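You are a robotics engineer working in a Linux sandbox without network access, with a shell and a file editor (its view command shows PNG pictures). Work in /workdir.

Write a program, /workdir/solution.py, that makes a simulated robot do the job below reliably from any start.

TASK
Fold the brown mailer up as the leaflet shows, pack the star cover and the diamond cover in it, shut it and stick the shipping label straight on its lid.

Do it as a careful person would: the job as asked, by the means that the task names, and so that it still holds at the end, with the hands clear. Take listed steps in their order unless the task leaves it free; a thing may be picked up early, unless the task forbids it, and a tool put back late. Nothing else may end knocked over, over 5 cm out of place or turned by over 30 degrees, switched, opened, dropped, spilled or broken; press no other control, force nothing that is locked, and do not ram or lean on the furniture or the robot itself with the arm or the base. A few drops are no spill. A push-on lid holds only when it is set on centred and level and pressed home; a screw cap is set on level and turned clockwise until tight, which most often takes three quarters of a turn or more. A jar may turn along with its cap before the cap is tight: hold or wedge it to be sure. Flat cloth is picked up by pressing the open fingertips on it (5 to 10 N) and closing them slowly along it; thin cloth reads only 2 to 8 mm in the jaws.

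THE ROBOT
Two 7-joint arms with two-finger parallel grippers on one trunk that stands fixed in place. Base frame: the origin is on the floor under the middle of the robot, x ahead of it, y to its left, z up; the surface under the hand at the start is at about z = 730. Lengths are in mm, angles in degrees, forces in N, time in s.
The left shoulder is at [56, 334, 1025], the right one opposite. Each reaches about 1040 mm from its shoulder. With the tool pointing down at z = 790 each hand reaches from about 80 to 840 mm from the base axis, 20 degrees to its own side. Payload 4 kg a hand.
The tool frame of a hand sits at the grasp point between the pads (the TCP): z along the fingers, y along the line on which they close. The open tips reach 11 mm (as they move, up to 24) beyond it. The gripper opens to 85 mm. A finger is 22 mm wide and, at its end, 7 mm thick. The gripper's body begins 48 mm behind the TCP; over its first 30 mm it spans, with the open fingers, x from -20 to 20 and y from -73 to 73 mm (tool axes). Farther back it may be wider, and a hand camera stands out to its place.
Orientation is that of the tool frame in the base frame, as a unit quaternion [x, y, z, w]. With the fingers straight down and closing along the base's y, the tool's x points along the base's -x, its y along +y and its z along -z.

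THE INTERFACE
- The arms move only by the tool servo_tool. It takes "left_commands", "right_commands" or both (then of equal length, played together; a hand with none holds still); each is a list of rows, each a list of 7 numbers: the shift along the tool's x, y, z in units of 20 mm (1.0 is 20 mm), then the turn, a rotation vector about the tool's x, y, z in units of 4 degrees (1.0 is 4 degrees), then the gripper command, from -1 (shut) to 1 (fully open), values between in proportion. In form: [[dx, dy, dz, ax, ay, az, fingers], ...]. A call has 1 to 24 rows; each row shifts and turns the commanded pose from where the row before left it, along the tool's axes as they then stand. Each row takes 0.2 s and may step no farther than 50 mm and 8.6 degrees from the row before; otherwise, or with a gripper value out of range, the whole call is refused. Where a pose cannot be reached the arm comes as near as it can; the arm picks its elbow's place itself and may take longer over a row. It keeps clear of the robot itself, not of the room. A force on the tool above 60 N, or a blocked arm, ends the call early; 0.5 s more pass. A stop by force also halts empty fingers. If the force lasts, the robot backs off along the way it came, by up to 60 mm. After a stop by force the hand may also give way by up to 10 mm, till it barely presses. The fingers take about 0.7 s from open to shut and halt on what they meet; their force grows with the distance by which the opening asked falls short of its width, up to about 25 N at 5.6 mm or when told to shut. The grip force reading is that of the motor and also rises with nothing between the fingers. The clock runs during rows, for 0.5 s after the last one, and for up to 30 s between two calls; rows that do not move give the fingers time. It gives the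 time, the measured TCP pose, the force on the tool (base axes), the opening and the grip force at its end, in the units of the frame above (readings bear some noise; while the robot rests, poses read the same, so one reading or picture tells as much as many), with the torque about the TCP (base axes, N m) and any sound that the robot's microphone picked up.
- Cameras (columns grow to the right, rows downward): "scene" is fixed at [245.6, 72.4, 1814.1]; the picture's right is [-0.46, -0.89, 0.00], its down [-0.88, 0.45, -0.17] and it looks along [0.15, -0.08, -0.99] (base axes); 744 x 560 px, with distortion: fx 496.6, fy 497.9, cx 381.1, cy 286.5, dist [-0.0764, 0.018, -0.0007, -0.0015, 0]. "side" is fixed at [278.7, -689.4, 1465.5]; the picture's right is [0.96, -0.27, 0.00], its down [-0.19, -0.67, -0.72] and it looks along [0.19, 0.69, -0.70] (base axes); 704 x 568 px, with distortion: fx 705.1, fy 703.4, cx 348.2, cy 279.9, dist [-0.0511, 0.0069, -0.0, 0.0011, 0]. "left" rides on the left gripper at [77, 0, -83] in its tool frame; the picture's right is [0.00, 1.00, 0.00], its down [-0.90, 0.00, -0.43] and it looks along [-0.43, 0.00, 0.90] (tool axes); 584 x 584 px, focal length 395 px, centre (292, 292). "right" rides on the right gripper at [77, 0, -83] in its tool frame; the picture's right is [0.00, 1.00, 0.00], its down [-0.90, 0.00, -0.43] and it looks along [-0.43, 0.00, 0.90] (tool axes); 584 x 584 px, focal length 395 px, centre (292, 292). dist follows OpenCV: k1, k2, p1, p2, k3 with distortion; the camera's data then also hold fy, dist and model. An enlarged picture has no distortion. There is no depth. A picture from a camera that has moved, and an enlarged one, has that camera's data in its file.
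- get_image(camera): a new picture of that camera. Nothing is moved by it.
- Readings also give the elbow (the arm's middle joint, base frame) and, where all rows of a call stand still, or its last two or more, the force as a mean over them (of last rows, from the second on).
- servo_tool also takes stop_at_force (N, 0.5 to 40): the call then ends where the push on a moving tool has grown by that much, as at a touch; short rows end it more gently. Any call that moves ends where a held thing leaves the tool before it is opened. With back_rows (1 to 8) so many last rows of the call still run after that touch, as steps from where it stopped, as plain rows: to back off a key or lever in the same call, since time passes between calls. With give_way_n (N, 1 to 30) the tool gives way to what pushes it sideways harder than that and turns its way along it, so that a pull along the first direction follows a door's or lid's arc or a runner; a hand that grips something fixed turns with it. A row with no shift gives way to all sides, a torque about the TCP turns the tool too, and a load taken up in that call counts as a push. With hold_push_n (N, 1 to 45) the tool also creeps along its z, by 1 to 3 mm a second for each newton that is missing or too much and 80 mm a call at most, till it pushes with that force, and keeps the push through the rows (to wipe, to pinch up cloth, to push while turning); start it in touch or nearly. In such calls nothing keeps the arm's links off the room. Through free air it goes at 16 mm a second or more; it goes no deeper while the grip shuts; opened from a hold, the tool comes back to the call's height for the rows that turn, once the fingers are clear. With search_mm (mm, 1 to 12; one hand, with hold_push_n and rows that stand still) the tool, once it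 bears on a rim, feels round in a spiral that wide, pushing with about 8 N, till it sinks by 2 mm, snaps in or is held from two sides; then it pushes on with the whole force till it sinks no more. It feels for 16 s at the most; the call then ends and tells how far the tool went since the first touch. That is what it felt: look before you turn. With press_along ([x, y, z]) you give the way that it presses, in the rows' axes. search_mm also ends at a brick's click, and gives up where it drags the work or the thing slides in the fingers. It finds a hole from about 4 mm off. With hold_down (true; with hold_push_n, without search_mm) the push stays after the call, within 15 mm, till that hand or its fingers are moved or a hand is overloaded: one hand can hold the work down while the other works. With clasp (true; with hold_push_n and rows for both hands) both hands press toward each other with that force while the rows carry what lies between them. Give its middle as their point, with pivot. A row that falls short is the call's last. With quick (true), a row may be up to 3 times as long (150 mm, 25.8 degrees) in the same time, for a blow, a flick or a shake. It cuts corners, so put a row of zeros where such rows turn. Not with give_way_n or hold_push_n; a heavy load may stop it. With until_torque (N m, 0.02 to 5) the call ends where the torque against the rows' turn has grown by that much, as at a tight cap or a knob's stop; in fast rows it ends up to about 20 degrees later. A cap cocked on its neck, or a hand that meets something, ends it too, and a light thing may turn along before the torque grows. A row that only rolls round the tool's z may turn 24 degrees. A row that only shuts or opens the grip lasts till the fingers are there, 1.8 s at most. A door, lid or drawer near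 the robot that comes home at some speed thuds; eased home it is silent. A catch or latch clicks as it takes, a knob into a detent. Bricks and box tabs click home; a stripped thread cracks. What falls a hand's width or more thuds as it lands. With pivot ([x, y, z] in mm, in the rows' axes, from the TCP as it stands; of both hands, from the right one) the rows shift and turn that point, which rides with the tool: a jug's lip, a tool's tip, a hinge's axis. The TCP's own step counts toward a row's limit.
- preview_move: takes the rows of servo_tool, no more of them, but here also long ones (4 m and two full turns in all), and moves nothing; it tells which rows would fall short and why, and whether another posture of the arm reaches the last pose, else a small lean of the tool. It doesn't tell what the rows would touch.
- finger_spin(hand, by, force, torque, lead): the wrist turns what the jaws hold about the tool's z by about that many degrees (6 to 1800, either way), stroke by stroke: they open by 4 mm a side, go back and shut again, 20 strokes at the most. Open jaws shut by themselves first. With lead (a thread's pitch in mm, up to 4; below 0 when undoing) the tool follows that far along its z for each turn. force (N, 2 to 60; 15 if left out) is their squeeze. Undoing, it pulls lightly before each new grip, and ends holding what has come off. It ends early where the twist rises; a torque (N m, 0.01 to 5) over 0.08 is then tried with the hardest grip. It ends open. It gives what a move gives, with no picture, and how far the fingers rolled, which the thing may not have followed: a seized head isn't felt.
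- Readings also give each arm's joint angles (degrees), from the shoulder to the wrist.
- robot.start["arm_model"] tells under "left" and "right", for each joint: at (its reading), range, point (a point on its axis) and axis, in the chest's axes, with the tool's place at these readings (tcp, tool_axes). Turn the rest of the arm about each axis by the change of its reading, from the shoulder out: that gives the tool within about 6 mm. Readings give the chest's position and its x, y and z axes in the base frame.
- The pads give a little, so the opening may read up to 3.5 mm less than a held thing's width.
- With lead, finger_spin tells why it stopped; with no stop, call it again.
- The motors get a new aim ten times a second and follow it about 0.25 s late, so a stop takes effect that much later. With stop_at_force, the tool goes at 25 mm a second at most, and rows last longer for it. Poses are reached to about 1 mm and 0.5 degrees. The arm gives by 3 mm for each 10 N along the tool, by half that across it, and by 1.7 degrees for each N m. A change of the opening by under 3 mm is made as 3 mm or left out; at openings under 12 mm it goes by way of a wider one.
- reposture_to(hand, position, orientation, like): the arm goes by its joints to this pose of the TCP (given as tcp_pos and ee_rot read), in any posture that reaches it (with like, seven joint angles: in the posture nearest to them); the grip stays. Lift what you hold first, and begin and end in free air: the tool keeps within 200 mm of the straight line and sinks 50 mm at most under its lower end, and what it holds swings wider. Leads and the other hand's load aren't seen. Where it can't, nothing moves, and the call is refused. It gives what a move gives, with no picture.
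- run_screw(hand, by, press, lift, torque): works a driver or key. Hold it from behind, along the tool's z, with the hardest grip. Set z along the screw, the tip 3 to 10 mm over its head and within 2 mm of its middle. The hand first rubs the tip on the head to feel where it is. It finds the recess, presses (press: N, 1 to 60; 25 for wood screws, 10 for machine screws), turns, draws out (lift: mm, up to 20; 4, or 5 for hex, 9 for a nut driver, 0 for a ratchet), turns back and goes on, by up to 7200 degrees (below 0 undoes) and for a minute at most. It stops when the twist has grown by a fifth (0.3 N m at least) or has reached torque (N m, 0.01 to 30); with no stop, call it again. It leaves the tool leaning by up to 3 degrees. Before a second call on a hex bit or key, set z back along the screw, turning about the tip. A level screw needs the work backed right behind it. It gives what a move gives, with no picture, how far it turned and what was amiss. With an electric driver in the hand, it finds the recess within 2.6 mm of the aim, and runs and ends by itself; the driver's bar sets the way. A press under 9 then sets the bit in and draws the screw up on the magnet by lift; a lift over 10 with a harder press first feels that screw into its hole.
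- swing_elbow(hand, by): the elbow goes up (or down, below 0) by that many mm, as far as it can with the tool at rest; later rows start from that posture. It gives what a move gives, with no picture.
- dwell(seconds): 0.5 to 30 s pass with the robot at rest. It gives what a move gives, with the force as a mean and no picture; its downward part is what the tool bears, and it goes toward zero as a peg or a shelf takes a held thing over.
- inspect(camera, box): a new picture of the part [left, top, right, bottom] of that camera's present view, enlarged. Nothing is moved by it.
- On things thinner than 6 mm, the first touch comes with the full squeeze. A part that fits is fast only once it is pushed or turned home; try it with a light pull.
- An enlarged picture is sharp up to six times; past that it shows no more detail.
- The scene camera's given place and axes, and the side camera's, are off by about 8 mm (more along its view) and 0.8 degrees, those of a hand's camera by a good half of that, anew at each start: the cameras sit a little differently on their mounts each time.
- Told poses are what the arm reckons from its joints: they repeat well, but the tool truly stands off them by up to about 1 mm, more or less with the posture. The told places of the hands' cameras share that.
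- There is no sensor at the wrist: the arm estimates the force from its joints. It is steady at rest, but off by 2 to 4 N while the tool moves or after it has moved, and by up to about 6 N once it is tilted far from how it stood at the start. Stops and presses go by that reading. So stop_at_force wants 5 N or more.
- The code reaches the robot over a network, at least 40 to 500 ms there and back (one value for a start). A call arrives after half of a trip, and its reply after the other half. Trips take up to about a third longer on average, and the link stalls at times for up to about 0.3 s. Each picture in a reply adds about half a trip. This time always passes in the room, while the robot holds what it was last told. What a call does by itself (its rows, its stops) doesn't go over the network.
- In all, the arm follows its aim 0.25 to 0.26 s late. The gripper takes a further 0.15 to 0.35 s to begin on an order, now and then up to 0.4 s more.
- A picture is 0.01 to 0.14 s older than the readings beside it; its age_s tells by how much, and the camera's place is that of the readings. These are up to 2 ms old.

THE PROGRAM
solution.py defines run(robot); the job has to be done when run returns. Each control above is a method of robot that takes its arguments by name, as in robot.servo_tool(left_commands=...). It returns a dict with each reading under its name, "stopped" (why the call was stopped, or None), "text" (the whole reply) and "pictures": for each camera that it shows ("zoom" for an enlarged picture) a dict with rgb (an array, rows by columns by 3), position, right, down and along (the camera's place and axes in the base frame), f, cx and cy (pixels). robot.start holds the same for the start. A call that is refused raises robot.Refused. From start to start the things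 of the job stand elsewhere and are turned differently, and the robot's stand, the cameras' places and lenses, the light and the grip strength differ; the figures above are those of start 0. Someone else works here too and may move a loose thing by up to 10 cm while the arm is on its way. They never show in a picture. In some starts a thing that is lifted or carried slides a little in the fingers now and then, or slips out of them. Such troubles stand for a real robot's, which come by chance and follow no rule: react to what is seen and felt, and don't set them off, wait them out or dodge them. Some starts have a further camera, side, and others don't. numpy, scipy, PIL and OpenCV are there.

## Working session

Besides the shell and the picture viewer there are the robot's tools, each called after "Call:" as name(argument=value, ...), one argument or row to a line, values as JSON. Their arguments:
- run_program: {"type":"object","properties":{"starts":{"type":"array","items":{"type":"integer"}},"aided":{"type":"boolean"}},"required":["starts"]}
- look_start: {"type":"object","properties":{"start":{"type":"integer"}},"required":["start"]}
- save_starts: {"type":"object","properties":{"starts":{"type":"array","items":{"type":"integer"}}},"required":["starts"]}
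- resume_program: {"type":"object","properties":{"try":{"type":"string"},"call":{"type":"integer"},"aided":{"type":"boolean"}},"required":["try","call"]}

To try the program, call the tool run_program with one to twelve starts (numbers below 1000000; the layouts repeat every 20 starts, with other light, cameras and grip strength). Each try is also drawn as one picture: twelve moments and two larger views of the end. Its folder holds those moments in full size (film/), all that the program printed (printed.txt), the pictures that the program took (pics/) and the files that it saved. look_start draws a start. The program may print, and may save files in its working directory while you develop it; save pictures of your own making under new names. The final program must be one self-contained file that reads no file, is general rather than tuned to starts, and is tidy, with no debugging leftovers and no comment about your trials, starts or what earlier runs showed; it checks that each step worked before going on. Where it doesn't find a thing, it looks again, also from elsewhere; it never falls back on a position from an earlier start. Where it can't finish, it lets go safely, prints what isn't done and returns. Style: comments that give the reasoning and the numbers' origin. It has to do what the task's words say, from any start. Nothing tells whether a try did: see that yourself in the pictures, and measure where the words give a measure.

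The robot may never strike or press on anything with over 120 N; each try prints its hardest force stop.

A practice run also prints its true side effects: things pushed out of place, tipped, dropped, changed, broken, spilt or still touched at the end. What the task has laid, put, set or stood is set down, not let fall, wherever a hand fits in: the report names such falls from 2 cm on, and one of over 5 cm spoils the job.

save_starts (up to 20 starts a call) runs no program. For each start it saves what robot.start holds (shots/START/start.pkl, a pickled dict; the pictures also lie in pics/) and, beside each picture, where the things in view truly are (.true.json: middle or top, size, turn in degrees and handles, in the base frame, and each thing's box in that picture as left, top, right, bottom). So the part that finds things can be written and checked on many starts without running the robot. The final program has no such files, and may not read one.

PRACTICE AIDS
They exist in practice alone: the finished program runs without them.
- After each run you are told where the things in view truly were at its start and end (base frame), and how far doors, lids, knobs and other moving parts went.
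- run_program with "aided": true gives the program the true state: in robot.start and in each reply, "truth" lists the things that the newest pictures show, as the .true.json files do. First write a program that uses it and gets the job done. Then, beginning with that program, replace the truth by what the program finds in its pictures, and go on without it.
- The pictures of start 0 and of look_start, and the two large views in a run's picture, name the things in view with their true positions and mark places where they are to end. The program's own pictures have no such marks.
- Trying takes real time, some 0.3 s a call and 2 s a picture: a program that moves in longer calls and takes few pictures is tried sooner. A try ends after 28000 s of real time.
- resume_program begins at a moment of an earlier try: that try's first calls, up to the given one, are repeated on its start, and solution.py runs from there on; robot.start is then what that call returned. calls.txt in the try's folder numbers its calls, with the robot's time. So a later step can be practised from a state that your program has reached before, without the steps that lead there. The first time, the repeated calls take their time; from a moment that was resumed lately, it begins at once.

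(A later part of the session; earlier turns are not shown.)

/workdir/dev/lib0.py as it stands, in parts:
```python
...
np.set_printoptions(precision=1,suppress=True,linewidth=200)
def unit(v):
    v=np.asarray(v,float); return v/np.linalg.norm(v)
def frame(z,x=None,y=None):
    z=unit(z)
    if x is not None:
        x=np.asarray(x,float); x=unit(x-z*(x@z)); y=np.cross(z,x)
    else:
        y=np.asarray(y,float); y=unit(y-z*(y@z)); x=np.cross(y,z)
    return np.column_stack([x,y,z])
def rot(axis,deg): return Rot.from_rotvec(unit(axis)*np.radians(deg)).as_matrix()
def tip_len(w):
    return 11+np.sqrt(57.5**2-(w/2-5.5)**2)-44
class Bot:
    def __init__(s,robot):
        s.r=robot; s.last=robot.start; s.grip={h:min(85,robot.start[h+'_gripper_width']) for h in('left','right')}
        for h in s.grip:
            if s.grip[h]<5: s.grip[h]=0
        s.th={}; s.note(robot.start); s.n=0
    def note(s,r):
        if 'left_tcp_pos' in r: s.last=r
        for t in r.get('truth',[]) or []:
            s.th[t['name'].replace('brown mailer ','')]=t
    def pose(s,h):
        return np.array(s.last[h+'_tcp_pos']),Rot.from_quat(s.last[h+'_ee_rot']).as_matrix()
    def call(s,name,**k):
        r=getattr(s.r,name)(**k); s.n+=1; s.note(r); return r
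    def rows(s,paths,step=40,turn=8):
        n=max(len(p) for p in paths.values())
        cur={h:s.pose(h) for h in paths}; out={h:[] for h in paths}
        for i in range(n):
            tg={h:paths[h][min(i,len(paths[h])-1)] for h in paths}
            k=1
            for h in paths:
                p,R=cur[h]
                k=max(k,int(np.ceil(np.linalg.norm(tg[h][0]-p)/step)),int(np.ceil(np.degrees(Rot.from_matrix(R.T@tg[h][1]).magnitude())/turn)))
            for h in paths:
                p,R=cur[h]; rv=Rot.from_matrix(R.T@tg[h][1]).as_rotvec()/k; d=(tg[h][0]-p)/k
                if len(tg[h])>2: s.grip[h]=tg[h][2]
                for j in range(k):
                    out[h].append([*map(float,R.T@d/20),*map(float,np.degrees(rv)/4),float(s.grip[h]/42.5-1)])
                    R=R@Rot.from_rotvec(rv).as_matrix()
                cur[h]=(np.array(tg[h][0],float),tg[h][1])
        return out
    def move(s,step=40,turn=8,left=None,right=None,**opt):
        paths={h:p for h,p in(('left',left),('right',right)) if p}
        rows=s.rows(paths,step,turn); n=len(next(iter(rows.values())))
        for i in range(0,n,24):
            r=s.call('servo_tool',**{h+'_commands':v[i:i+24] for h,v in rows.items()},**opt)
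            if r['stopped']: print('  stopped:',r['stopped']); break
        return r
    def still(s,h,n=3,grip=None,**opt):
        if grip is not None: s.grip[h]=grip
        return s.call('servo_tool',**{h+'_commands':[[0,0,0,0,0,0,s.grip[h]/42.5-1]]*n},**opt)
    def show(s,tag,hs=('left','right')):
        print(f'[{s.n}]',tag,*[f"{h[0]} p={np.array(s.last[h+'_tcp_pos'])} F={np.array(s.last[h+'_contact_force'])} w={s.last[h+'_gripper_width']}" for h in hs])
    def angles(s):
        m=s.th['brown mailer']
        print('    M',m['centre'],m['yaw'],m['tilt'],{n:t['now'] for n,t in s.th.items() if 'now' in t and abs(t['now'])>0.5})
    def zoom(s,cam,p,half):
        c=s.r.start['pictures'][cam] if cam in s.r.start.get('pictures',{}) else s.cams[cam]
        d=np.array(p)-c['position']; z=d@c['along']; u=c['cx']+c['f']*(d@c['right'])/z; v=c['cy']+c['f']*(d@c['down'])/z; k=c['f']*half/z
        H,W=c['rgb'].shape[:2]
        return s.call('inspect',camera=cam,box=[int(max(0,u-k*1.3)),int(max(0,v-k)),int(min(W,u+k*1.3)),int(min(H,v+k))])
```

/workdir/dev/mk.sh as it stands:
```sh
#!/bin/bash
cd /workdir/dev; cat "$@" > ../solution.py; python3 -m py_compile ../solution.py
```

```bash
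cd /workdir/dev && python3 - <<'E'
s=open('lib0.py').read()
s=s.replace("s.th={}; s.note(robot.start); s.n=0","s.th={}; s.note(robot.start); s.n=0; s.cmd={h:s.pose(h) for h in s.grip}")
s=s.replace("cur={h:s.pose(h) for h in paths}; out","cur={h:s.cmd[h] for h in paths}; out")
s=s.replace("""        r=getattr(s.r,name)(**k); s.n+=1; s.note(r); return r
""","""        r=getattr(s.r,name)(**k); s.n+=1; s.note(r)
        for l in r['text'].split('\\n'):
            if 'reach' in l or 'sound' in l or 'heard' in l or 'clear' in l: print('  !',l[:250])
        if name=='servo_tool':
            for h in s.grip:
                if h+'_commands' not in k: continue
                p,R=s.cmd[h]; pts=[(p,R)]
                for row in k[h+'_commands']:
                    p=p+R@np.array(row[:3])*20; R=R@Rot.from_rotvec(np.radians(np.array(row[3:6])*4)).as_matrix(); pts.append((p,R))
                if r['stopped'] or h+' hand out of reach' in r['text'] or 'hold_push_n' in k or 'give_way_n' in k:
                    p,R=s.pose(h)
                    if 'hold_push_n' in k: p=p-R@((R.T@np.array(r[h+'_contact_force']))*[.18,.18,.37])
                s.cmd[h]=(p,R)
        elif name in('reposture_to',): s.cmd[k['hand']]=s.pose(k['hand'])
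        return r
""")
open('lib0.py','w').write(s)
E
cat > e1.py <<'E'
def run(robot):
    b=Bot(robot)
    m=b.th['brown mailer']; C=np.array([*m['centre'][:2],739.]); A=rot([0,0,1],m['yaw'])
    P=lambda u,v,w: C+A@np.array([u,v,w],float)
    D=lambda u,v,w: A@np.array([u,v,w],float)
    tip=lambda p,R,g=0:(p-R[:,2]*tip_len(g),R,g)
    # picture of the right gripper from the left camera
    RL=frame(D(np.cos(.445),0,np.sin(.445)*0),x=D(0,0,1))
    RL=frame(D(np.cos(.445),-np.sin(.445),0),x=D(0,-1,0))
    RR=frame(D(0,0,-1),x=D(0,-1,0))
    cam=P(-200,0,240)
    b.move(left=[(cam-RL@[77,0,-83],RL,85)],right=[(P(100,0,180),RR,0)]); b.still('right',5); b.show('pose')
    pics=[]
    r=b.call('get_image',camera='left'); pics.append((r['pictures']['left'],b.pose('right')))
    RR2=frame(D(0,0,-1),x=D(-1,0,0))
    for g in (0,40,85):
        b.move(right=[(P(100,0,180),RR2,g)]); b.still('right',5)
        r=b.call('inspect',camera='left',box=[130,130,450,450]); pics.append((r['pictures']['zoom'],b.pose('right')))
    pickle.dump(pics,open('grip.pkl','wb'))
    RL=frame(D(np.sin(.45),0,-np.cos(.45)),x=D(0,-1,0))
    r=b.move(left=[tip(P(-70,10,60),RL)],right=[tip(P(70,-138,60),RR)])
    b.move(left=[tip(P(-70,10,9),RL)],right=[tip(P(70,-138,5),RR)]); b.show('l above')
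    r=b.still('left',6,hold_push_n=25,hold_down=True,press_along=[float(x) for x in RL.T@[0,0,-1]]); b.show('hold')
    b.move(right=[tip(P(70,-138,.5),RR)]); b.show('low')
    b.move(right=[tip(P(70,-130,.5),RR)],step=1); b.show('edge'); b.zoom('side',P(0,-60,20),120); b.angles()
    for a in (5,10,20,30,45,60,75,90,100,110):
        b.move(right=[tip(P(70,-57.5-11-62*np.cos(np.radians(a))-1.5*np.sin(np.radians(a)),.5+min(52*np.sin(np.radians(a)),45)),RR)],step=3); b.show(f'arc {a}'); b.angles()
        if a in(45,90):
            p=b.cmd['right'][0]
            b.move(right=[(p+D(0,-25,0),RR)],step=5); b.show('off'); b.angles()
            b.move(right=[(p,RR)],step=5); b.show('on'); b.angles()
    b.zoom('side',P(0,-60,20),120); b.angles()
    b.move(right=[tip(P(70,-140,60),RR)],step=10); b.show('off'); b.angles()
    b.call('dwell',seconds=10); b.angles()
    b.zoom('side',P(0,-60,20),120); b.angles()
E
./mk.sh lib0.py e1.py; cd /tmp; for g in egl osmesa; do MUJOCO_GL=$g timeout 20 python3 -c "
import mujoco
m=mujoco.MjModel.from_xml_string('<mujoco><worldbody><light pos=\"0 0 1\"/><geom size=\".1\"/></worldbody></mujoco>');d=mujoco.MjData(m);mujoco.mj_forward(m,d);r=mujoco.Renderer(m);r.update_scene(d);print(r.render().mean())" 2>&1 | tail -1; done
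```

```text
AttributeError: 'NoneType' object has no attribute 'eglQueryString'
AttributeError: 'NoneType' object has no attribute 'glGetError'
```

Call:
run_program(
  starts=[3],
  aided=true,
)

```text
start 3: the program ran to its end; ended at 60 s after 36 calls; force stops 0; side effects: po box is still touched; picture: runs/004_start3/film.png
truly, at the start (base frame, mm): brown mailer middle [447.0, -30.0, 740.0], turned -90.0 degrees; star cover middle [477.0, 260.0, 748.0], turned -90.0 degrees; brown mailer inside top [451.0, -30.0, 742.0], turned -90.0 degrees; diamond cover middle [477.0, 350.0, 748.0], turned -90.0 degrees; shipping label middle [471.0, -365.0, 814.0], turned -90.0 degrees; brown mailer right back ear middle [535.0, -155.0, 740.0], turned to 0.0 degrees (shut 90.0, open 0.0); brown mailer left inner wall middle [447.0, 174.0, 740.0], turned to 0.0 degrees (shut 90.0, open 0.0); brown mailer left wall top middle [447.0, 140.0, 740.0], turned to 0.0 degrees (shut 90.0, open 0.0); brown mailer right outer wall middle [447.0, -165.0, 740.0], turned to -0.0 degrees (shut 90.0, open 0.0); brown mailer left back ear middle [535.0, 95.0, 740.0], turned to 0.0 degrees (shut 90.0, open 0.0); brown mailer right lid wing middle [624.0, -145.0, 740.0], turned to 0.0 degrees (shut 90.0, open 0.0); brown mailer left outer wall middle [447.0, 105.0, 740.0], turned to -0.0 degrees (shut 90.0, open 0.0); brown mailer right wall top middle [447.0, -200.0, 740.0], turned to 0.0 degrees (shut 90.0, open 0.0); brown mailer back wall middle [536.0, -30.0, 740.0], turned to -0.0 degrees (shut 90.0, open 0.0); white work board middle [532.0, -30.0, 734.0], turned -90.0 degrees; brown mailer right inner wall middle [447.0, -234.0, 740.0], turned to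 0.0 degrees (shut 90.0, open 0.0)
truly, at the end (base frame, mm): brown mailer middle [448.0, -31.0, 740.0], turned -90.0 degrees; star cover middle [477.0, 260.0, 748.0], turned -90.0 degrees; brown mailer inside top [452.0, -31.0, 742.0], turned -90.0 degrees; diamond cover middle [477.0, 350.0, 748.0], turned -90.0 degrees; shipping label middle [472.0, -365.0, 814.0], turned -90.0 degrees; brown mailer left outer wall middle [448.0, 104.0, 740.0], turned to 0.0 degrees (shut 90.0, open 0.0); brown mailer left wall top middle [448.0, 139.0, 740.0], turned to -0.0 degrees (shut 90.0, open 0.0); brown mailer left back ear middle [535.0, 95.0, 740.0], turned to 0.0 degrees (shut 90.0, open 0.0); brown mailer left front ear middle [360.0, 95.0, 741.0], turned to -0.0 degrees (shut 90.0, open 0.0); brown mailer right front ear middle [360.0, -156.0, 741.0], turned to -0.0 degrees (shut 90.0, open 0.0); white work board middle [532.0, -30.0, 734.0], turned -90.0 degrees; brown mailer back wall middle [537.0, -31.0, 740.0], turned to 0.0 degrees (shut 90.0, open 0.0); brown mailer front wall middle [359.0, -31.0, 741.0], turned to 1.3 degrees (shut 90.0, open 0.0); brown mailer left inner wall middle [448.0, 173.0, 740.0], turned to -0.0 degrees (shut 90.0, open 0.0); brown mailer left lid wing middle [624.0, 85.0, 740.0], turned to 0.0 degrees (shut 90.0, open 0.0); brown mailer right outer wall middle [448.0, -166.0, 740.0], turned to -0.0 degrees (shut 90.0, open 0.0)
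truly, parts that move: brown mailer right back ear turns from 90 (shut) to 0 (open) degrees: 0 at the start, 0 to 0 on the way, 0 at the end; brown mailer left inner wall turns from 90 (shut) to 0 (open) degrees: 0 at the start, 0 to 0 on the way, -0 at the end; brown mailer left wall top turns from 90 (shut) to 0 (open) degrees: 0 at the start, 0 to 0 on the way, -0 at the end; brown mailer right outer wall turns from 90 (shut) to 0 (open) degrees: -0 at the start, -0 to -0 on the way, -0 at the end; brown mailer left back ear turns from 90 (shut) to 0 (open) degrees: 0 at the start, 0 to 0 on the way, 0 at the end; brown mailer right lid wing turns from 90 (shut) to 0 (open) degrees: 0 at the start, 0 to 0 on the way, 0 at the end; brown mailer left outer wall turns from 90 (shut) to 0 (open) degrees: -0 at the start, -0 to -0 on the way, 0 at the end; brown mailer right wall top turns from 90 (shut) to 0 (open) degrees: 0 at the start, 0 to 0 on the way, -0 at the end
c 10 l p=[456.6  50.7 763.5] F=[-6.5  4.7 25.1] w=0.0 r p=[ 316.7 -100.1  772.5] F=[-0.9  0.5 -1.3] w=0.0
    M [447.0, -30.0, 740.0] -90.0 0 {'front wall': 1.3}
[21] arc 20 l p=[456.7  50.7 763.5] F=[-6.8  5.  25.3] w=0.0 r p=[ 319.1 -100.1  781.1] F=[ 0.4  0.4 -1.5] w=0.0
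    M [447.0, -30.0, 740.0] -90.0 0 {'front wall': 1.3}
[22] arc 30 l p=[456.7  50.6 763.5] F=[-6.8  4.9 25.4] w=0.0 r p=[ 323.4 -100.3  789.6] F=[ 0.8  0.4 -0.9] w=0.0
    M [447.0, -30.0, 740.0] -90.0 0 {'front wall': 1.3}
[23] arc 45 l p=[456.7  50.6 763.5] F=[-6.7  4.8 25.3] w=0.0 r p=[333.  -99.7 800.7] F=[-0.8 -0.7 -3.2] w=0.0
    M [447.0, -30.0, 740.0] -90.0 0 {'front wall': 1.3}
[24] off l p=[456.8  50.6 763.5] F=[-6.6  4.7 25.3] w=0.0 r p=[ 308.1 -100.6  800.9] F=[ 0.3 -0.3 -0.4] w=0.0
    M [447.0, -30.0, 740.0] -90.0 0 {'front wall': 1.3}
[25] on l p=[456.8  50.5 763.5] F=[-6.7  4.6 25.2] w=0.0 r p=[ 332.8 -100.1  800.4] F=[ 0.9 -0.1 -0.9] w=0.0
    M [447.0, -30.0, 740.0] -90.0 0 {'front wall': 1.3}
[26] arc 60 l p=[456.8  50.5 763.5] F=[-6.6  4.6 25.1] w=0.0 r p=[345.5 -99.7 808.4] F=[ 1.1  1.  -0.8] w=0.0
    M [447.0, -30.0, 740.0] -90.0 0 {'front wall': 1.3}
[27] arc 75 l p=[456.8  50.4 763.5] F=[-6.6  4.6 25.3] w=0.0 r p=[ 360.4 -100.   808.9] F=[ 0.1  0.7 -0.8] w=0.0
    M [447.0, -30.0, 740.0] -90.0 0 {'front wall': 1.3}
[28] arc 90 l p=[456.9  50.4 763.5] F=[-6.4  4.4 25. ] w=0.0 r p=[ 376.8 -100.1  808.8] F=[-0.1  0.9  0.1] w=0.0
    M [447.0, -30.0, 740.0] -90.0 0 {'front wall': 1.3}
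[29] off l p=[456.9  50.4 763.5] F=[-6.5  4.5 25.1] w=0.0 r p=[ 351.3 -100.4  808.6] F=[ 0.4  1.5 -0.1] w=0.0
    M [447.0, -30.0, 740.0] -90.0 0 {'front wall': 1.3}
[30] on l p=[456.9  50.3 763.5] F=[-6.5  4.5 25.2] w=0.0 r p=[ 376.4 -100.1  809.1] F=[0.2 1.1 0.6] w=0.0
    M [447.0, -30.0, 740.0] -90.0 0 {'front wall': 1.3}
[31] arc 100 l p=[457.   50.3 763.5] F=[-6.4  4.4 25.2] w=0.0 r p=[ 387.2 -100.8  808.7] F=[0.  1.2 0. ] w=0.0
    M [447.0, -31.0, 740.0] -90.0 0 {'front wall': 1.3}
[32] arc 110 l p=[457.   50.3 763.5] F=[-6.4  4.4 25.2] w=0.0 r p=[ 397.6 -100.7  808.9] F=[ 0.2  0.6 -0.3] w=0.0
    M [447.0, -31.0, 740.0] -90.0 0 {'front wall': 1.3}
    M [447.0, -31.0, 740.0] -90.0 0 {'front wall': 1.3}
[34] off l p=[457.   50.2 763.5] F=[-6.3  4.2 25.1] w=0.0 r p=[ 306.3 -100.7  822.9] F=[ 1.2  2.6 -0.5] w=0.0
    M [447.0, -31.0, 740.0] -90.0 0 {'front wall': 1.3}
    M [448.0, -31.0, 740.0] -90.0 0 {'front wall': 1.3}
    M [448.0, -31.0, 740.0] -90.0 0 {'front wall': 1.3}
```

```bash
cd /workdir; head -14 runs/004_start3/printed.txt | cut -c1-300; ls runs/004_start3/pics | grep png | tr '\n' ' '
cat > dev/mont.py <<'E'
import sys,glob
from PIL import Image,ImageDraw
# usage: mont.py cols width files...
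cols=int(sys.argv[1]); W=int(sys.argv[2]); fs=sys.argv[3:]
ims=[Image.open(f).convert('RGB') for f in fs]
ims=[i.resize((W,int(i.height*W/i.width)),Image.LANCZOS) for i in ims]
H=max(i.height for i in ims)
M=Image.new('RGB',(W*min(cols,len(ims)),H*((len(ims)+cols-1)//cols)))
for k,i in enumerate(ims):
    ImageDraw.Draw(i).text((4,4),'/'.join(fs[k].split('/')[-3::2]),fill=(255,0,0)); M.paste(i,((k%cols)*W,(k//cols)*H))
M.save('/tmp/a.png')
E
python3 dev/mont.py 3 560 $(ls runs/004_start3/pics/*.png | grep -v 000_ | head -5)
```

```text
[2] pose l p=[480.7  62.  978.6] F=[-3.3 -1.6 -1.4] w=85.3 r p=[ 446.4 -130.   918.8] F=[1.9 0.6 0.2] w=0.0
[14] l above l p=[457.   50.8 769.7] F=[-2.9 -0.9  0.4] w=0.0 r p=[ 308.1 -100.4  767. ] F=[ 0.2 -0.2  0.3] w=0.0
[15] hold l p=[456.5  50.8 763.5] F=[-6.8  5.  25.1] w=0.0 r p=[ 307.7 -100.2  767.8] F=[ 0.4 -0.4 -0.3] w=0.0
[16] low l p=[456.6  50.8 763.5] F=[-6.6  4.8 25. ] w=0.0 r p=[ 307.8 -100.1  763.3] F=[ 0.7 -0.7  0. ] w=0.0
[17] edge l p=[456.6  50.8 763.5] F=[-6.7  4.8 25.1] w=0.0 r p=[315.5 -99.7 763.4] F=[-1.9  0.   0.4] w=0.0
    M [447.0, -30.0, 740.0] -90.0 0 {}
[19] arc 5 l p=[456.6  50.7 763.5] F=[-6.5  4.8 25. ] w=0.0 r p=[ 317.  -100.1  768.3] F=[ 0.   0.3 -0.9] w=0.0
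    M [447.0, -30.0, 740.0] -90.0 0 {'front wall': 1.3}
[20] arc 10 l p=[456.6  50.7 763.5] F=[-6.5  4.7 25.1] w=0.0 r p=[ 316.7 -100.1  772.5] F=[-0.9  0.5 -1.3] w=0.0
    M [447.0, -30.0, 740.0] -90.0 0 {'front wall': 1.3}
[21] arc 20 l p=[456.7  50.7 763.5] F=[-6.8  5.  25.3] w=0.0 r p=[ 319.1 -100.1  781.1] F=[ 0.4  0.4 -1.5] w=0.0
    M [447.0, -30.0, 740.0] -90.0 0 {'front wall': 1.3}
[22] arc 30 l p=[456.7  50.6 763.5] F=[-6.8  4.9 25.4] w=0.0 r p=[ 323.4 -100.3  789.6] F=[ 0.8  0.4 -0.9] w=0.0
    M [447.0, -30.0, 740.0] -90.0 0 {'front wall': 1.3}
000_left.png 000_right.png 000_scene.png 000_side.png 003_left.png 007_zoom.png 011_zoom.png 014_zoom.png 022_zoom.png 040_zoom.png 045_zoom.png 
```

View /tmp/a.png

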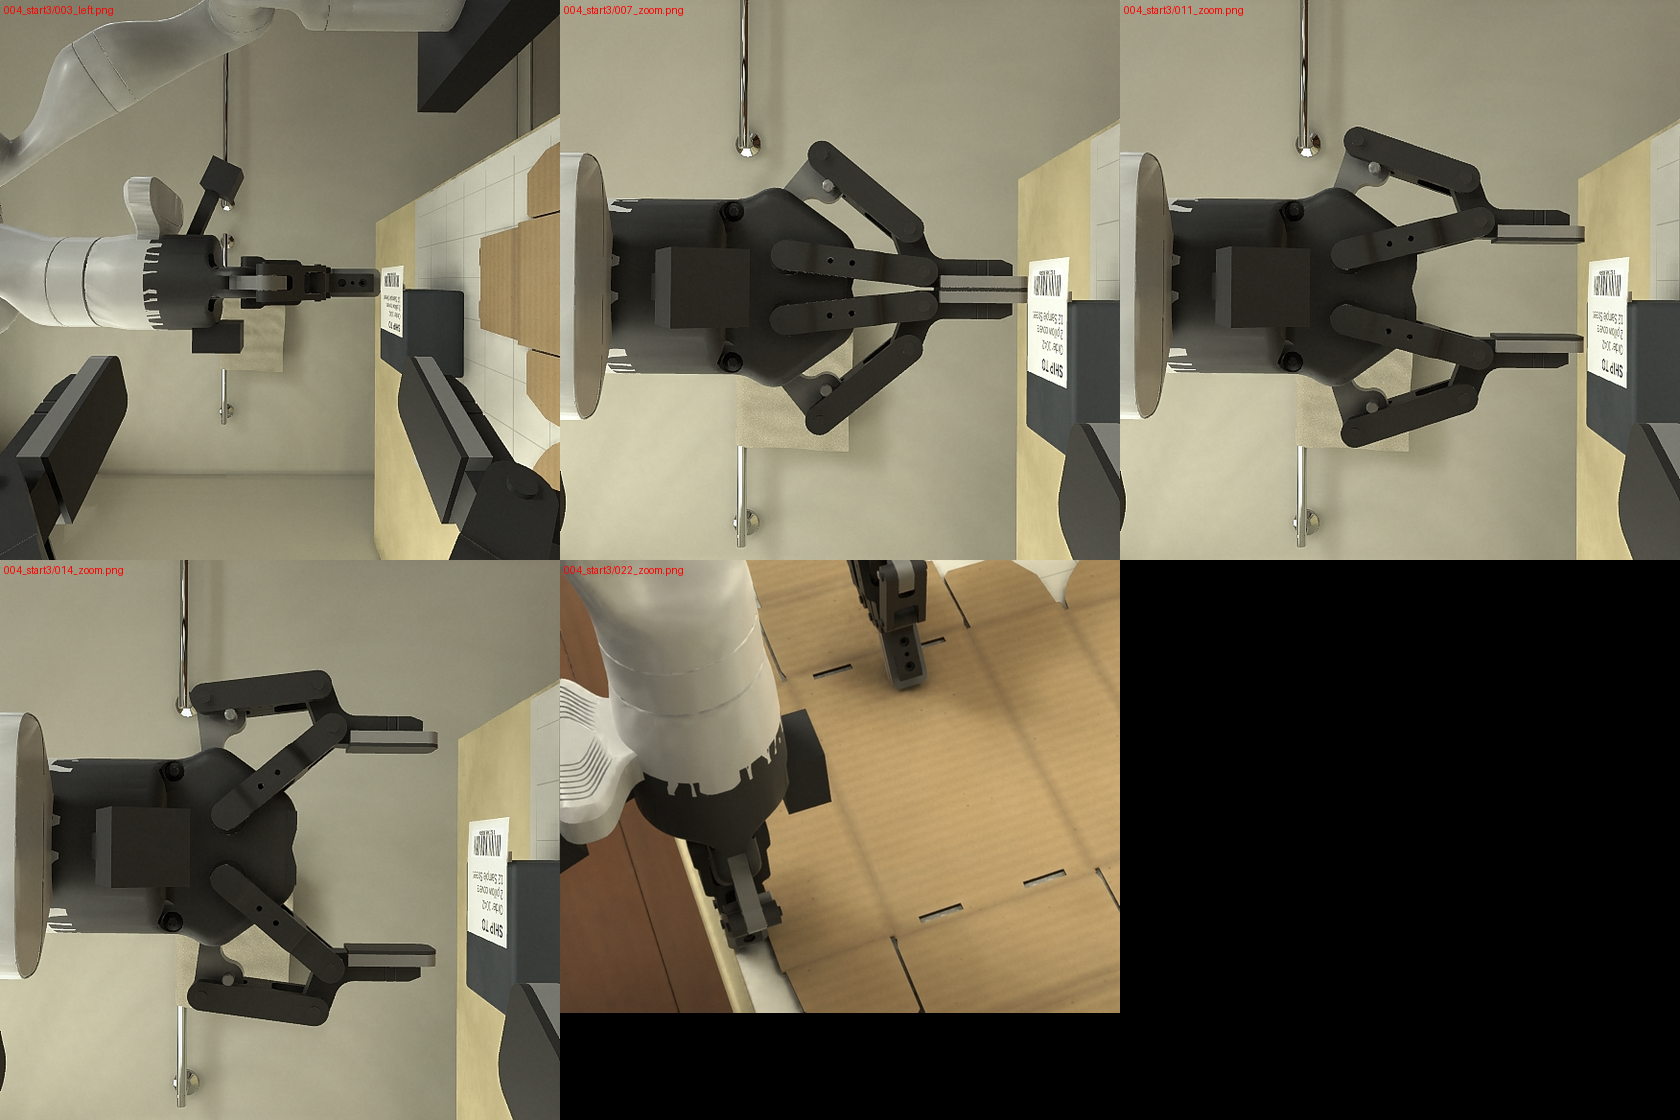

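```bash
cd /workdir; cat > /tmp/r.py <<'E'
import pickle,numpy as np,cv2
P=pickle.load(open('runs/004_start3/grip.pkl','rb'))
outs=[]
for k,ax in((0,0),(1,1),(3,1)):
    c,(p,R)=P[k]; S=3.2
    a=np.arange(-110,110,1/S) if k==0 else np.arange(-80,80,1/S); z=np.arange(-215,35,1/S)
    A,Z=np.meshgrid(a,z); X=p+A[...,None]*R[:,ax]+Z[...,None]*R[:,2]-c['position']
    d=X@c['along']; u=c['cx']-.5+c['f']*(X@c['right'])/d; v=c['cy']-.5+c['f']*(X@c['down'])/d
    im=cv2.remap((255*(c['rgb']/255.)**.55).astype(np.uint8),u.astype('f4'),v.astype('f4'),cv2.INTER_CUBIC)[...,::-1].copy()
    for t in range(-220,120,20):
        x=int((t-a[0])*S); y=int((t-z[0])*S)
        cv2.line(im,(x,0),(x,2000),(255,100,0),1); cv2.line(im,(0,y),(2000,y),(255,100,0),1)
        cv2.putText(im,str(t),(x,12),0,.4,(0,0,255)); cv2.putText(im,str(t),(0,y),0,.4,(0,0,255))
    outs.append(im)
cv2.imwrite('/tmp/a.png',np.hstack(outs))
E
python3 /tmp/r.py
```

```text
(no output)
```

View /tmp/a.png

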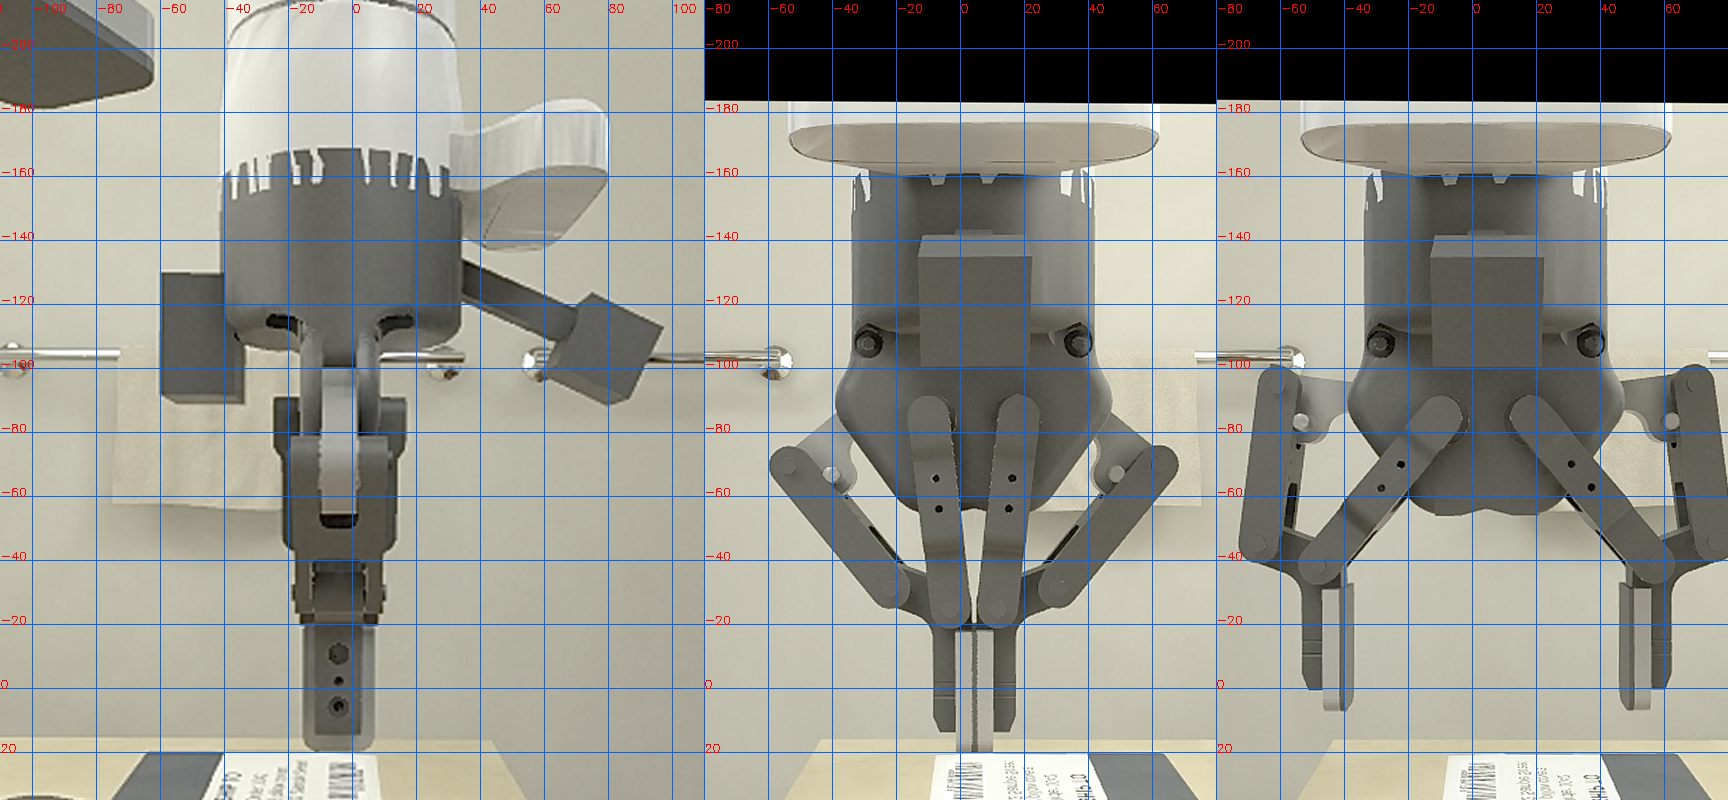

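```bash
cd /workdir/dev && python3 - <<'E'
s=open('lib0.py').read()
s=s.replace("def unit(v):","""_log=open('log.txt','w')
def print(*a): _log.write(' '.join(str(x) for x in a)+'\\n'); _log.flush()
def unit(v):""",1)
s=s.replace("""for h in hs])
    def angles""","""for h in hs],s.astr())
    def astr(s):
        m=s.th.get('brown mailer')
        if not m: return ''
        return f"M{[int(x) for x in m['centre']]} {m['yaw']} t{m['tilt']} "+' '.join(''.join(w[0] for w in n.split())+f"={t['now']}" for n,t in sorted(s.th.items()) if 'now' in t and abs(t['now'])>0.5)
    def angles""")
open('lib0.py','w').write(s)
E
cat > e1.py <<'E'
def run(robot):
    b=Bot(robot)
    m=b.th['brown mailer']; C=np.array([*m['centre'][:2],739.]); A=rot([0,0,1],m['yaw'])
    P=lambda u,v,w: C+A@np.array([u,v,w],float)
    D=lambda u,v,w: A@np.array([u,v,w],float)
    tip=lambda p,R,g=0,off=(0,0,0):(p-R[:,2]*tip_len(g)-R@np.array(off,float),R,g)
    RL=frame(D(np.sin(.45),0,-np.cos(.45)),x=D(0,-1,0)); RR=frame(D(0,0,-1),x=D(0,-1,0))
    r=b.move(left=[tip(P(-70,10,60),RL)],right=[tip(P(60,-138,60),RR)])
    b.move(left=[tip(P(-70,10,9),RL)],right=[tip(P(60,-138,5),RR)])
    r=b.still('left',6,hold_push_n=35,hold_down=True,press_along=[float(x) for x in RL.T@[0,0,-1]]); b.show('hold')
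    b.zoom('side',P(0,-60,20),120)
    R1=('right',)
    for tilt,F in((0,5),(0,10),(5,5),(5,10),(-10,10)):
        t=np.radians(tilt); R=frame(D(0,np.sin(t),-np.cos(t)),x=D(0,-1,0)); h0=max(0,22*np.sin(t)); off=(-11,0,0)
        b.move(right=[tip(P(60,-126,10),R,0,off),tip(P(60,-124,h0+.3),R,0,off)],step=5); b.show(f'--- tilt {tilt} F {F}',R1)
        pa=[float(x) for x in R.T@D(0,1,0)]
        b.still('right',4,hold_push_n=F,press_along=pa); b.show('push',R1)
        up=[float(x) for x in R.T@[0,0,1/20]]
        for k in range(2):
            b.call('servo_tool',right_commands=[up+[0,0,0,-1]]*8,hold_push_n=F,press_along=pa); b.show('up',R1)
        p=b.cmd['right'][0]
        b.move(right=[(p+D(0,-10,0),R)],step=5); b.show('off',R1)
        b.move(right=[tip(P(60,-135,50),RR),tip(P(60,-100,50),RR)]); b.move(right=[tip(P(60,-100,2),RR)],step=10); b.show('flat',R1)
        b.move(right=[tip(P(60,-100,25),RR),tip(P(60,-137,25),RR)]); b.show('let',R1)
E
./mk.sh lib0.py e1.py
```

```text
(no output)
```

Call:
run_program(
  starts=[3],
  aided=true,
)

```text
start 3: the program ran to its end; ended at 68 s after 44 calls; force stops 0; side effects: po box is still touched; picture: runs/005_start3/film.png
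truly, at the start (base frame, mm): brown mailer middle [447.0, -30.0, 740.0], turned -90.0 degrees; star cover middle [477.0, 260.0, 748.0], turned -90.0 degrees; brown mailer inside top [451.0, -30.0, 742.0], turned -90.0 degrees; diamond cover middle [477.0, 350.0, 748.0], turned -90.0 degrees; shipping label middle [471.0, -365.0, 814.0], turned -90.0 degrees; brown mailer right back ear middle [535.0, -155.0, 740.0], turned to 0.0 degrees (shut 90.0, open 0.0); brown mailer left inner wall middle [447.0, 174.0, 740.0], turned to 0.0 degrees (shut 90.0, open 0.0); brown mailer left wall top middle [447.0, 140.0, 740.0], turned to 0.0 degrees (shut 90.0, open 0.0); brown mailer right outer wall middle [447.0, -165.0, 740.0], turned to -0.0 degrees (shut 90.0, open 0.0); brown mailer left back ear middle [535.0, 95.0, 740.0], turned to 0.0 degrees (shut 90.0, open 0.0); brown mailer right lid wing middle [624.0, -145.0, 740.0], turned to 0.0 degrees (shut 90.0, open 0.0); brown mailer left outer wall middle [447.0, 105.0, 740.0], turned to -0.0 degrees (shut 90.0, open 0.0); brown mailer right wall top middle [447.0, -200.0, 740.0], turned to 0.0 degrees (shut 90.0, open 0.0); brown mailer back wall middle [536.0, -30.0, 740.0], turned to -0.0 degrees (shut 90.0, open 0.0); white work board middle [532.0, -30.0, 734.0], turned -90.0 degrees; brown mailer right inner wall middle [447.0, -234.0, 740.0], turned to 0.0 degrees (shut 90.0, open 0.0)
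truly, at the end (base frame, mm): brown mailer middle [456.0, -32.0, 740.0], turned -87.0 degrees; star cover middle [477.0, 260.0, 748.0], turned -90.0 degrees; brown mailer inside top [460.0, -32.0, 742.0], turned -87.0 degrees; diamond cover middle [477.0, 350.0, 748.0], turned -90.0 degrees; shipping label middle [472.0, -365.0, 814.0], turned -90.0 degrees; brown mailer left outer wall middle [448.0, 103.0, 741.0], turned to 0.0 degrees (shut 90.0, open 0.0); brown mailer front wall middle [367.0, -37.0, 740.0], turned to 0.0 degrees (shut 90.0, open 0.0); brown mailer left wall top middle [446.0, 138.0, 741.0], turned to -0.0 degrees (shut 90.0, open 0.0); brown mailer left back ear middle [536.0, 98.0, 740.0], turned to 0.0 degrees (shut 90.0, open 0.0); brown mailer right front ear middle [375.0, -162.0, 740.0], turned to 0.0 degrees (shut 90.0, open 0.0); brown mailer left front ear middle [361.0, 89.0, 741.0], turned to 0.1 degrees (shut 90.0, open 0.0); white work board middle [532.0, -30.0, 734.0], turned -90.0 degrees; brown mailer back wall middle [545.0, -27.0, 740.0], turned to 0.0 degrees (shut 90.0, open 0.0); brown mailer left inner wall middle [444.0, 172.0, 741.0], turned to -0.0 degrees (shut 90.0, open 0.0); brown mailer left lid wing middle [626.0, 93.0, 740.0], turned to 0.0 degrees (shut 90.0, open 0.0); brown mailer right outer wall middle [463.0, -167.0, 741.0], turned to 0.0 degrees (shut 90.0, open 0.0)
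truly, parts that move: brown mailer right back ear turns from 90 (shut) to 0 (open) degrees: 0 at the start, 0 to 0 on the way, 0 at the end; brown mailer left inner wall turns from 90 (shut) to 0 (open) degrees: 0 at the start, 0 to 0 on the way, -0 at the end; brown mailer left wall top turns from 90 (shut) to 0 (open) degrees: 0 at the start, 0 to 0 on the way, -0 at the end; brown mailer right outer wall turns from 90 (shut) to 0 (open) degrees: -0 at the start, -0 to 0.1 on the way, 0 at the end; brown mailer left back ear turns from 90 (shut) to 0 (open) degrees: 0 at the start, 0 to 0 on the way, 0 at the end; brown mailer right lid wing turns from 90 (shut) to 0 (open) degrees: 0 at the start, 0 to 0 on the way, 0 at the end; brown mailer left outer wall turns from 90 (shut) to 0 (open) degrees: -0 at the start, -0 to -0 on the way, 0 at the end; brown mailer right wall top turns from 90 (shut) to 0 (open) degrees: 0 at the start, 0 to 0 on the way, 0 at the end
```

```bash
cd /workdir; cat $(ls -d runs/* | tail -1)/log.txt
```

```text
[3] hold l p=[456.3  50.4 763.4] F=[-11.4   6.4  36.3] w=0.0 r p=[308.2 -90.4 768.1] F=[0.3 0.6 0.1] w=0.0 M[447, -30, 740] -90.0 t0 
[5] --- tilt 0 F 5 r p=[311.9 -90.4 763.7] F=[ 0.7 -0.5  0.7] w=0.0 M[447, -30, 740] -90.0 t0 
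[6] push r p=[315.9 -90.9 763.5] F=[-6.3 -1.   2.5] w=0.0 M[447, -30, 740] -90.0 t0 
[7] up r p=[319.7 -90.4 771.5] F=[-0.2  0.6  1.1] w=0.0 M[447, -30, 740] -90.0 t0 fw=1.1
[8] up r p=[335.4 -90.1 779.6] F=[ 0.  -0.1 -0.1] w=0.0 M[447, -30, 740] -90.0 t0 fw=1.1
[9] off r p=[325.9 -90.2 779.6] F=[ 0.8 -0.1  0. ] w=0.0 M[448, -30, 740] -90.0 t0 fw=1.1
[11] flat r p=[346.6 -90.5 766.1] F=[ 1.4 -0.6  4.1] w=0.0 M[448, -30, 740] -90.0 t0 
[12] let r p=[310.1 -91.  788.5] F=[2.5 1.7 0.8] w=0.0 M[448, -30, 740] -90.0 t0 
[13] --- tilt 0 F 10 r p=[311.6 -89.6 762.8] F=[1.2 0.7 1.2] w=0.0 M[448, -30, 740] -90.0 t0 
[14] push r p=[319.1 -92.  762.9] F=[-7.6 -1.2  2.8] w=0.0 M[450, -31, 740] -89.0 t0 
[15] up r p=[334.5 -90.3 771.5] F=[-0.1  0.4 -0.6] w=0.0 M[453, -31, 740] -88.0 t0 fw=1.2
[16] up r p=[368.  -90.4 779.4] F=[-0.6  0.6  0.6] w=0.0 M[453, -31, 740] -88.0 t0 fw=1.2
[17] off r p=[357.8 -89.7 779.9] F=[ 0.9 -0.3  1. ] w=0.0 M[453, -31, 740] -88.0 t0 fw=1.2
[19] flat r p=[346.4 -89.8 765.9] F=[2.2 0.5 2. ] w=0.0 M[453, -31, 740] -88.0 t0 
[20] let r p=[309.7 -89.8 788.6] F=[2.9 0.4 0.4] w=0.0 M[453, -31, 740] -88.0 t0 
[21] --- tilt 5 F 5 r p=[310.5 -90.2 764. ] F=[ 0.2 -0.9 -0.6] w=0.0 M[453, -31, 740] -88.0 t0 
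[22] push r p=[318.6 -89.7 764.2] F=[-0.9 -1.4 -1.2] w=0.0 M[453, -31, 740] -88.0 t0 
[23] up r p=[333.7 -89.4 772.7] F=[ 0.1 -0.9 -0.8] w=0.0 M[453, -31, 740] -88.0 t0 
[24] up r p=[352.9 -89.5 780.6] F=[ 1.3 -0.7 -0.3] w=0.0 M[453, -31, 740] -88.0 t0 
[25] off r p=[343.1 -89.8 780.7] F=[1.5 0.6 0.7] w=0.0 M[453, -31, 740] -88.0 t0 
[27] flat r p=[346.6 -90.  765.7] F=[-0.9  0.4  4.5] w=0.0 M[453, -31, 740] -88.0 t0 
[28] let r p=[309.9 -90.  787.9] F=[1.8 0.1 0.1] w=0.0 M[453, -31, 740] -88.0 t0 
[29] --- tilt 5 F 10 r p=[309.9 -90.  763.6] F=[0.6 0.7 0.3] w=0.0 M[453, -31, 740] -88.0 t0 
[30] push r p=[322.7 -90.8 763.6] F=[-7.3 -0.5  2.7] w=0.0 M[454, -31, 740] -88.0 t0 
[31] up r p=[344.9 -90.1 771.6] F=[0.  1.2 0.1] w=0.0 M[455, -32, 740] -87.0 t0 fw=0.7
[32] up r p=[380.3 -90.1 779.6] F=[-0.8  0.3  1.5] w=0.0 M[455, -32, 740] -87.0 t0 fw=0.7
[33] off r p=[369.6 -90.7 780.1] F=[0.4 1.7 1.4] w=0.0 M[455, -32, 740] -87.0 t0 fw=0.7
[35] flat r p=[345.8 -89.8 766.1] F=[ 0.7 -0.1  1.2] w=0.0 M[455, -32, 740] -87.0 t0 
[36] let r p=[308.9 -90.9 789.5] F=[ 1.6  0.4 -0.3] w=0.0 M[455, -32, 740] -87.0 t0 
[37] --- tilt -10 F 10 r p=[315.2 -90.5 766. ] F=[1.3 1.  0.3] w=0.0 M[455, -32, 740] -87.0 t0 
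[38] push r p=[330.9 -90.  766.2] F=[-4.8  1.9  0.2] w=0.0 M[455, -32, 740] -87.0 t0 
[39] up r p=[346.6 -90.6 774. ] F=[-0.7  1.2 -0.3] w=0.0 M[455, -32, 740] -87.0 t0 
[40] up r p=[374.9 -90.2 782.2] F=[-0.2  0.5 -0.6] w=0.0 M[455, -32, 740] -87.0 t0 
[41] off r p=[364.7 -89.6 782.4] F=[ 0.1  0.9 -1.6] w=0.0 M[455, -32, 740] -87.0 t0 
[43] flat r p=[346.1 -89.8 765.7] F=[0.2 0.5 4. ] w=0.0 M[456, -32, 740] -87.0 t0 
[44] let r p=[309.7 -90.1 788.9] F=[ 1.   1.1 -0.1] w=0.0 M[456, -32, 740] -87.0 t0 
```

```bash
cd /workdir/dev && cat >> lib0.py <<'E'
def tip(p,R,g=0,off=(0,0,0)): return (p-R[:,2]*tip_len(g)-R@np.array(off,float),R,g)
def fl(v): return [float(x) for x in v]
sd=lambda a:np.sin(np.radians(a)); cd=lambda a:np.cos(np.radians(a))
class MF:
    def __init__(s,b): s.b=b; s.up()
    def up(s):
        m=s.b.th['brown mailer']; s.C=np.array([*m['centre'][:2],739.]); s.A=rot([0,0,1],m['yaw'])
    def P(s,u,v,w): return s.C+s.A@np.array([u,v,w],float)
    def D(s,u,v,w): return s.A@np.array([u,v,w],float)
R1=('right',); L1=('left',)
E
cat > e1.py <<'E'
def run(robot):
    b=Bot(robot); M=MF(b); P,D=M.P,M.D
    RL=frame(D(sd(25),0,-cd(25)),x=D(0,-1,0)); RR=frame(D(0,0,-1),x=D(0,-1,0))
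    r=b.move(left=[tip(P(-40,0,60),RL)],right=[tip(P(248,-55,160),RR)])
    R=frame(D(0,0,-1),x=D(-1,0,0))
    b.move(right=[tip(P(250,-55,140),R)])
    b.move(left=[tip(P(-40,-20,9),RL)],right=[tip(P(250,-50,8),R)],step=20)
    r=b.still('left',6,hold_push_n=30,hold_down=True,press_along=fl(RL.T@[0,0,-1])); b.show('hold')
    b.zoom('scene',P(130,0,20),160)
    off=(11,0,0)
    b.move(right=[tip(P(238,-50,.4),R,0,off)],step=5); b.show('low',R1)
    b.still('right',6,hold_push_n=5,press_along=fl(R.T@D(-1,0,0))); b.show('push',R1)
    p=b.cmd['right'][0]
    for h in (0,1,2,3,4,6,8,11,15,20,30,40):
        b.move(right=[(p+D(-(132-np.sqrt(132**2-h*h)),0,h),R)],step=2); b.show(f'up {h}',R1)
    b.move(right=[(p+D(2,0,40),R)],step=5); b.show('off',R1)
    b.move(right=[(p+D(0,0,150),R)]); b.move(right=[tip(P(150,-150,150),RR)])
    # drag toward the robot
    b.move(left=[tip(P(-40,-20,30),RL)])
    R0=frame(D(0,0,-1),x=D(0,-1,0)); M.up()
    b.move(left=[tip(P(0,30,30),R0,85),tip(P(0,30,6),R0,85)])
    b.still('left',5,hold_push_n=6); b.show('press',L1)
    b.call('servo_tool',left_commands=[[.25,0,0,0,0,0,1]]*14,hold_push_n=6); b.show('dragged',L1); M.up()
    b.move(left=[tip(P(0,30,30),R0,85),tip(P(-60,0,30),RL),tip(P(-60,0,9),RL)])
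    r=b.still('left',6,hold_push_n=30,hold_down=True,press_along=fl(RL.T@[0,0,-1])); b.show('hold'); M.up()
    b.zoom('side',P(0,-60,20),150)
    R=frame(D(0,sd(35),-cd(35)),x=D(0,-1,0)); R=frame(D(-.6,.3,-.74),x=D(0,-1,0))
    b.zoom('scene',P(0,-60,20),200)
E
./mk.sh lib0.py e1.py
```

```text
(no output)
```

Call:
run_program(
  starts=[3],
  aided=true,
)

```text
start 3: the program ran to its end; ended at 42 s after 30 calls; force stops 0; side effects: po box is still touched; picture: runs/006_start3/film.png
truly, at the start (base frame, mm): brown mailer middle [447.0, -30.0, 740.0], turned -90.0 degrees; star cover middle [477.0, 260.0, 748.0], turned -90.0 degrees; brown mailer inside top [451.0, -30.0, 742.0], turned -90.0 degrees; diamond cover middle [477.0, 350.0, 748.0], turned -90.0 degrees; shipping label middle [471.0, -365.0, 814.0], turned -90.0 degrees; brown mailer right back ear middle [535.0, -155.0, 740.0], turned to 0.0 degrees (shut 90.0, open 0.0); brown mailer left inner wall middle [447.0, 174.0, 740.0], turned to 0.0 degrees (shut 90.0, open 0.0); brown mailer left wall top middle [447.0, 140.0, 740.0], turned to 0.0 degrees (shut 90.0, open 0.0); brown mailer right outer wall middle [447.0, -165.0, 740.0], turned to -0.0 degrees (shut 90.0, open 0.0); brown mailer left back ear middle [535.0, 95.0, 740.0], turned to 0.0 degrees (shut 90.0, open 0.0); brown mailer right lid wing middle [624.0, -145.0, 740.0], turned to 0.0 degrees (shut 90.0, open 0.0); brown mailer left outer wall middle [447.0, 105.0, 740.0], turned to -0.0 degrees (shut 90.0, open 0.0); brown mailer right wall top middle [447.0, -200.0, 740.0], turned to 0.0 degrees (shut 90.0, open 0.0); brown mailer back wall middle [536.0, -30.0, 740.0], turned to -0.0 degrees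 (shut 90.0, open 0.0); white work board middle [532.0, -30.0, 734.0], turned -90.0 degrees; brown mailer right inner wall middle [447.0, -234.0, 740.0], turned to 0.0 degrees (shut 90.0, open 0.0)
truly, at the end (base frame, mm): brown mailer middle [398.0, -31.0, 740.0], turned -91.0 degrees; star cover middle [477.0, 260.0, 748.0], turned -90.0 degrees; brown mailer inside top [402.0, -31.0, 742.0], turned -91.0 degrees; diamond cover middle [477.0, 350.0, 748.0], turned -90.0 degrees; shipping label middle [472.0, -365.0, 814.0], turned -90.0 degrees; brown mailer left outer wall middle [400.0, 104.0, 740.0], turned to 0.0 degrees (shut 90.0, open 0.0); brown mailer left wall top middle [400.0, 139.0, 741.0], turned to 0.0 degrees (shut 90.0, open 0.0); brown mailer left front ear middle [312.0, 96.0, 741.0], turned to 0.0 degrees (shut 90.0, open 0.0); brown mailer left back ear middle [488.0, 93.0, 740.0], turned to 0.0 degrees (shut 90.0, open 0.0); brown mailer front wall middle [309.0, -30.0, 741.0], turned to 0.0 degrees (shut 90.0, open 0.0); brown mailer back wall middle [487.0, -32.0, 740.0], turned to -0.0 degrees (shut 90.0, open 0.0); brown mailer left inner wall middle [401.0, 173.0, 741.0], turned to -0.0 degrees (shut 90.0, open 0.0); white work board middle [532.0, -30.0, 734.0], turned -90.0 degrees; brown mailer right front ear middle [309.0, -155.0, 741.0], turned to 0.0 degrees (shut 90.0, open 0.0); brown mailer left lid wing middle [577.0, 82.0, 740.0], turned to 0.0 degrees (shut 90.0, open 0.0); brown mailer lid middle [575.0, -33.0, 740.0], turned to 0.0 degrees (shut 90.0, open 0.0)
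truly, parts that move: brown mailer right back ear turns from 90 (shut) to 0 (open) degrees: 0 at the start, 0 to 0 on the way, 0 at the end; brown mailer left inner wall turns from 90 (shut) to 0 (open) degrees: 0 at the start, 0 to 0 on the way, -0 at the end; brown mailer left wall top turns from 90 (shut) to 0 (open) degrees: 0 at the start, 0 to 0 on the way, 0 at the end; brown mailer right outer wall turns from 90 (shut) to 0 (open) degrees: -0 at the start, -0 to 6.8 on the way, 0 at the end; brown mailer left back ear turns from 90 (shut) to 0 (open) degrees: 0 at the start, 0 to 0 on the way, 0 at the end; brown mailer right lid wing turns from 90 (shut) to 0 (open) degrees: 0 at the start, 0 to 0 on the way, 0 at the end; brown mailer left outer wall turns from 90 (shut) to 0 (open) degrees: -0 at the start, -0 to -0 on the way, 0 at the end; brown mailer right wall top turns from 90 (shut) to 0 (open) degrees: 0 at the start, 0 to 6.6 on the way, -0 at the end
```

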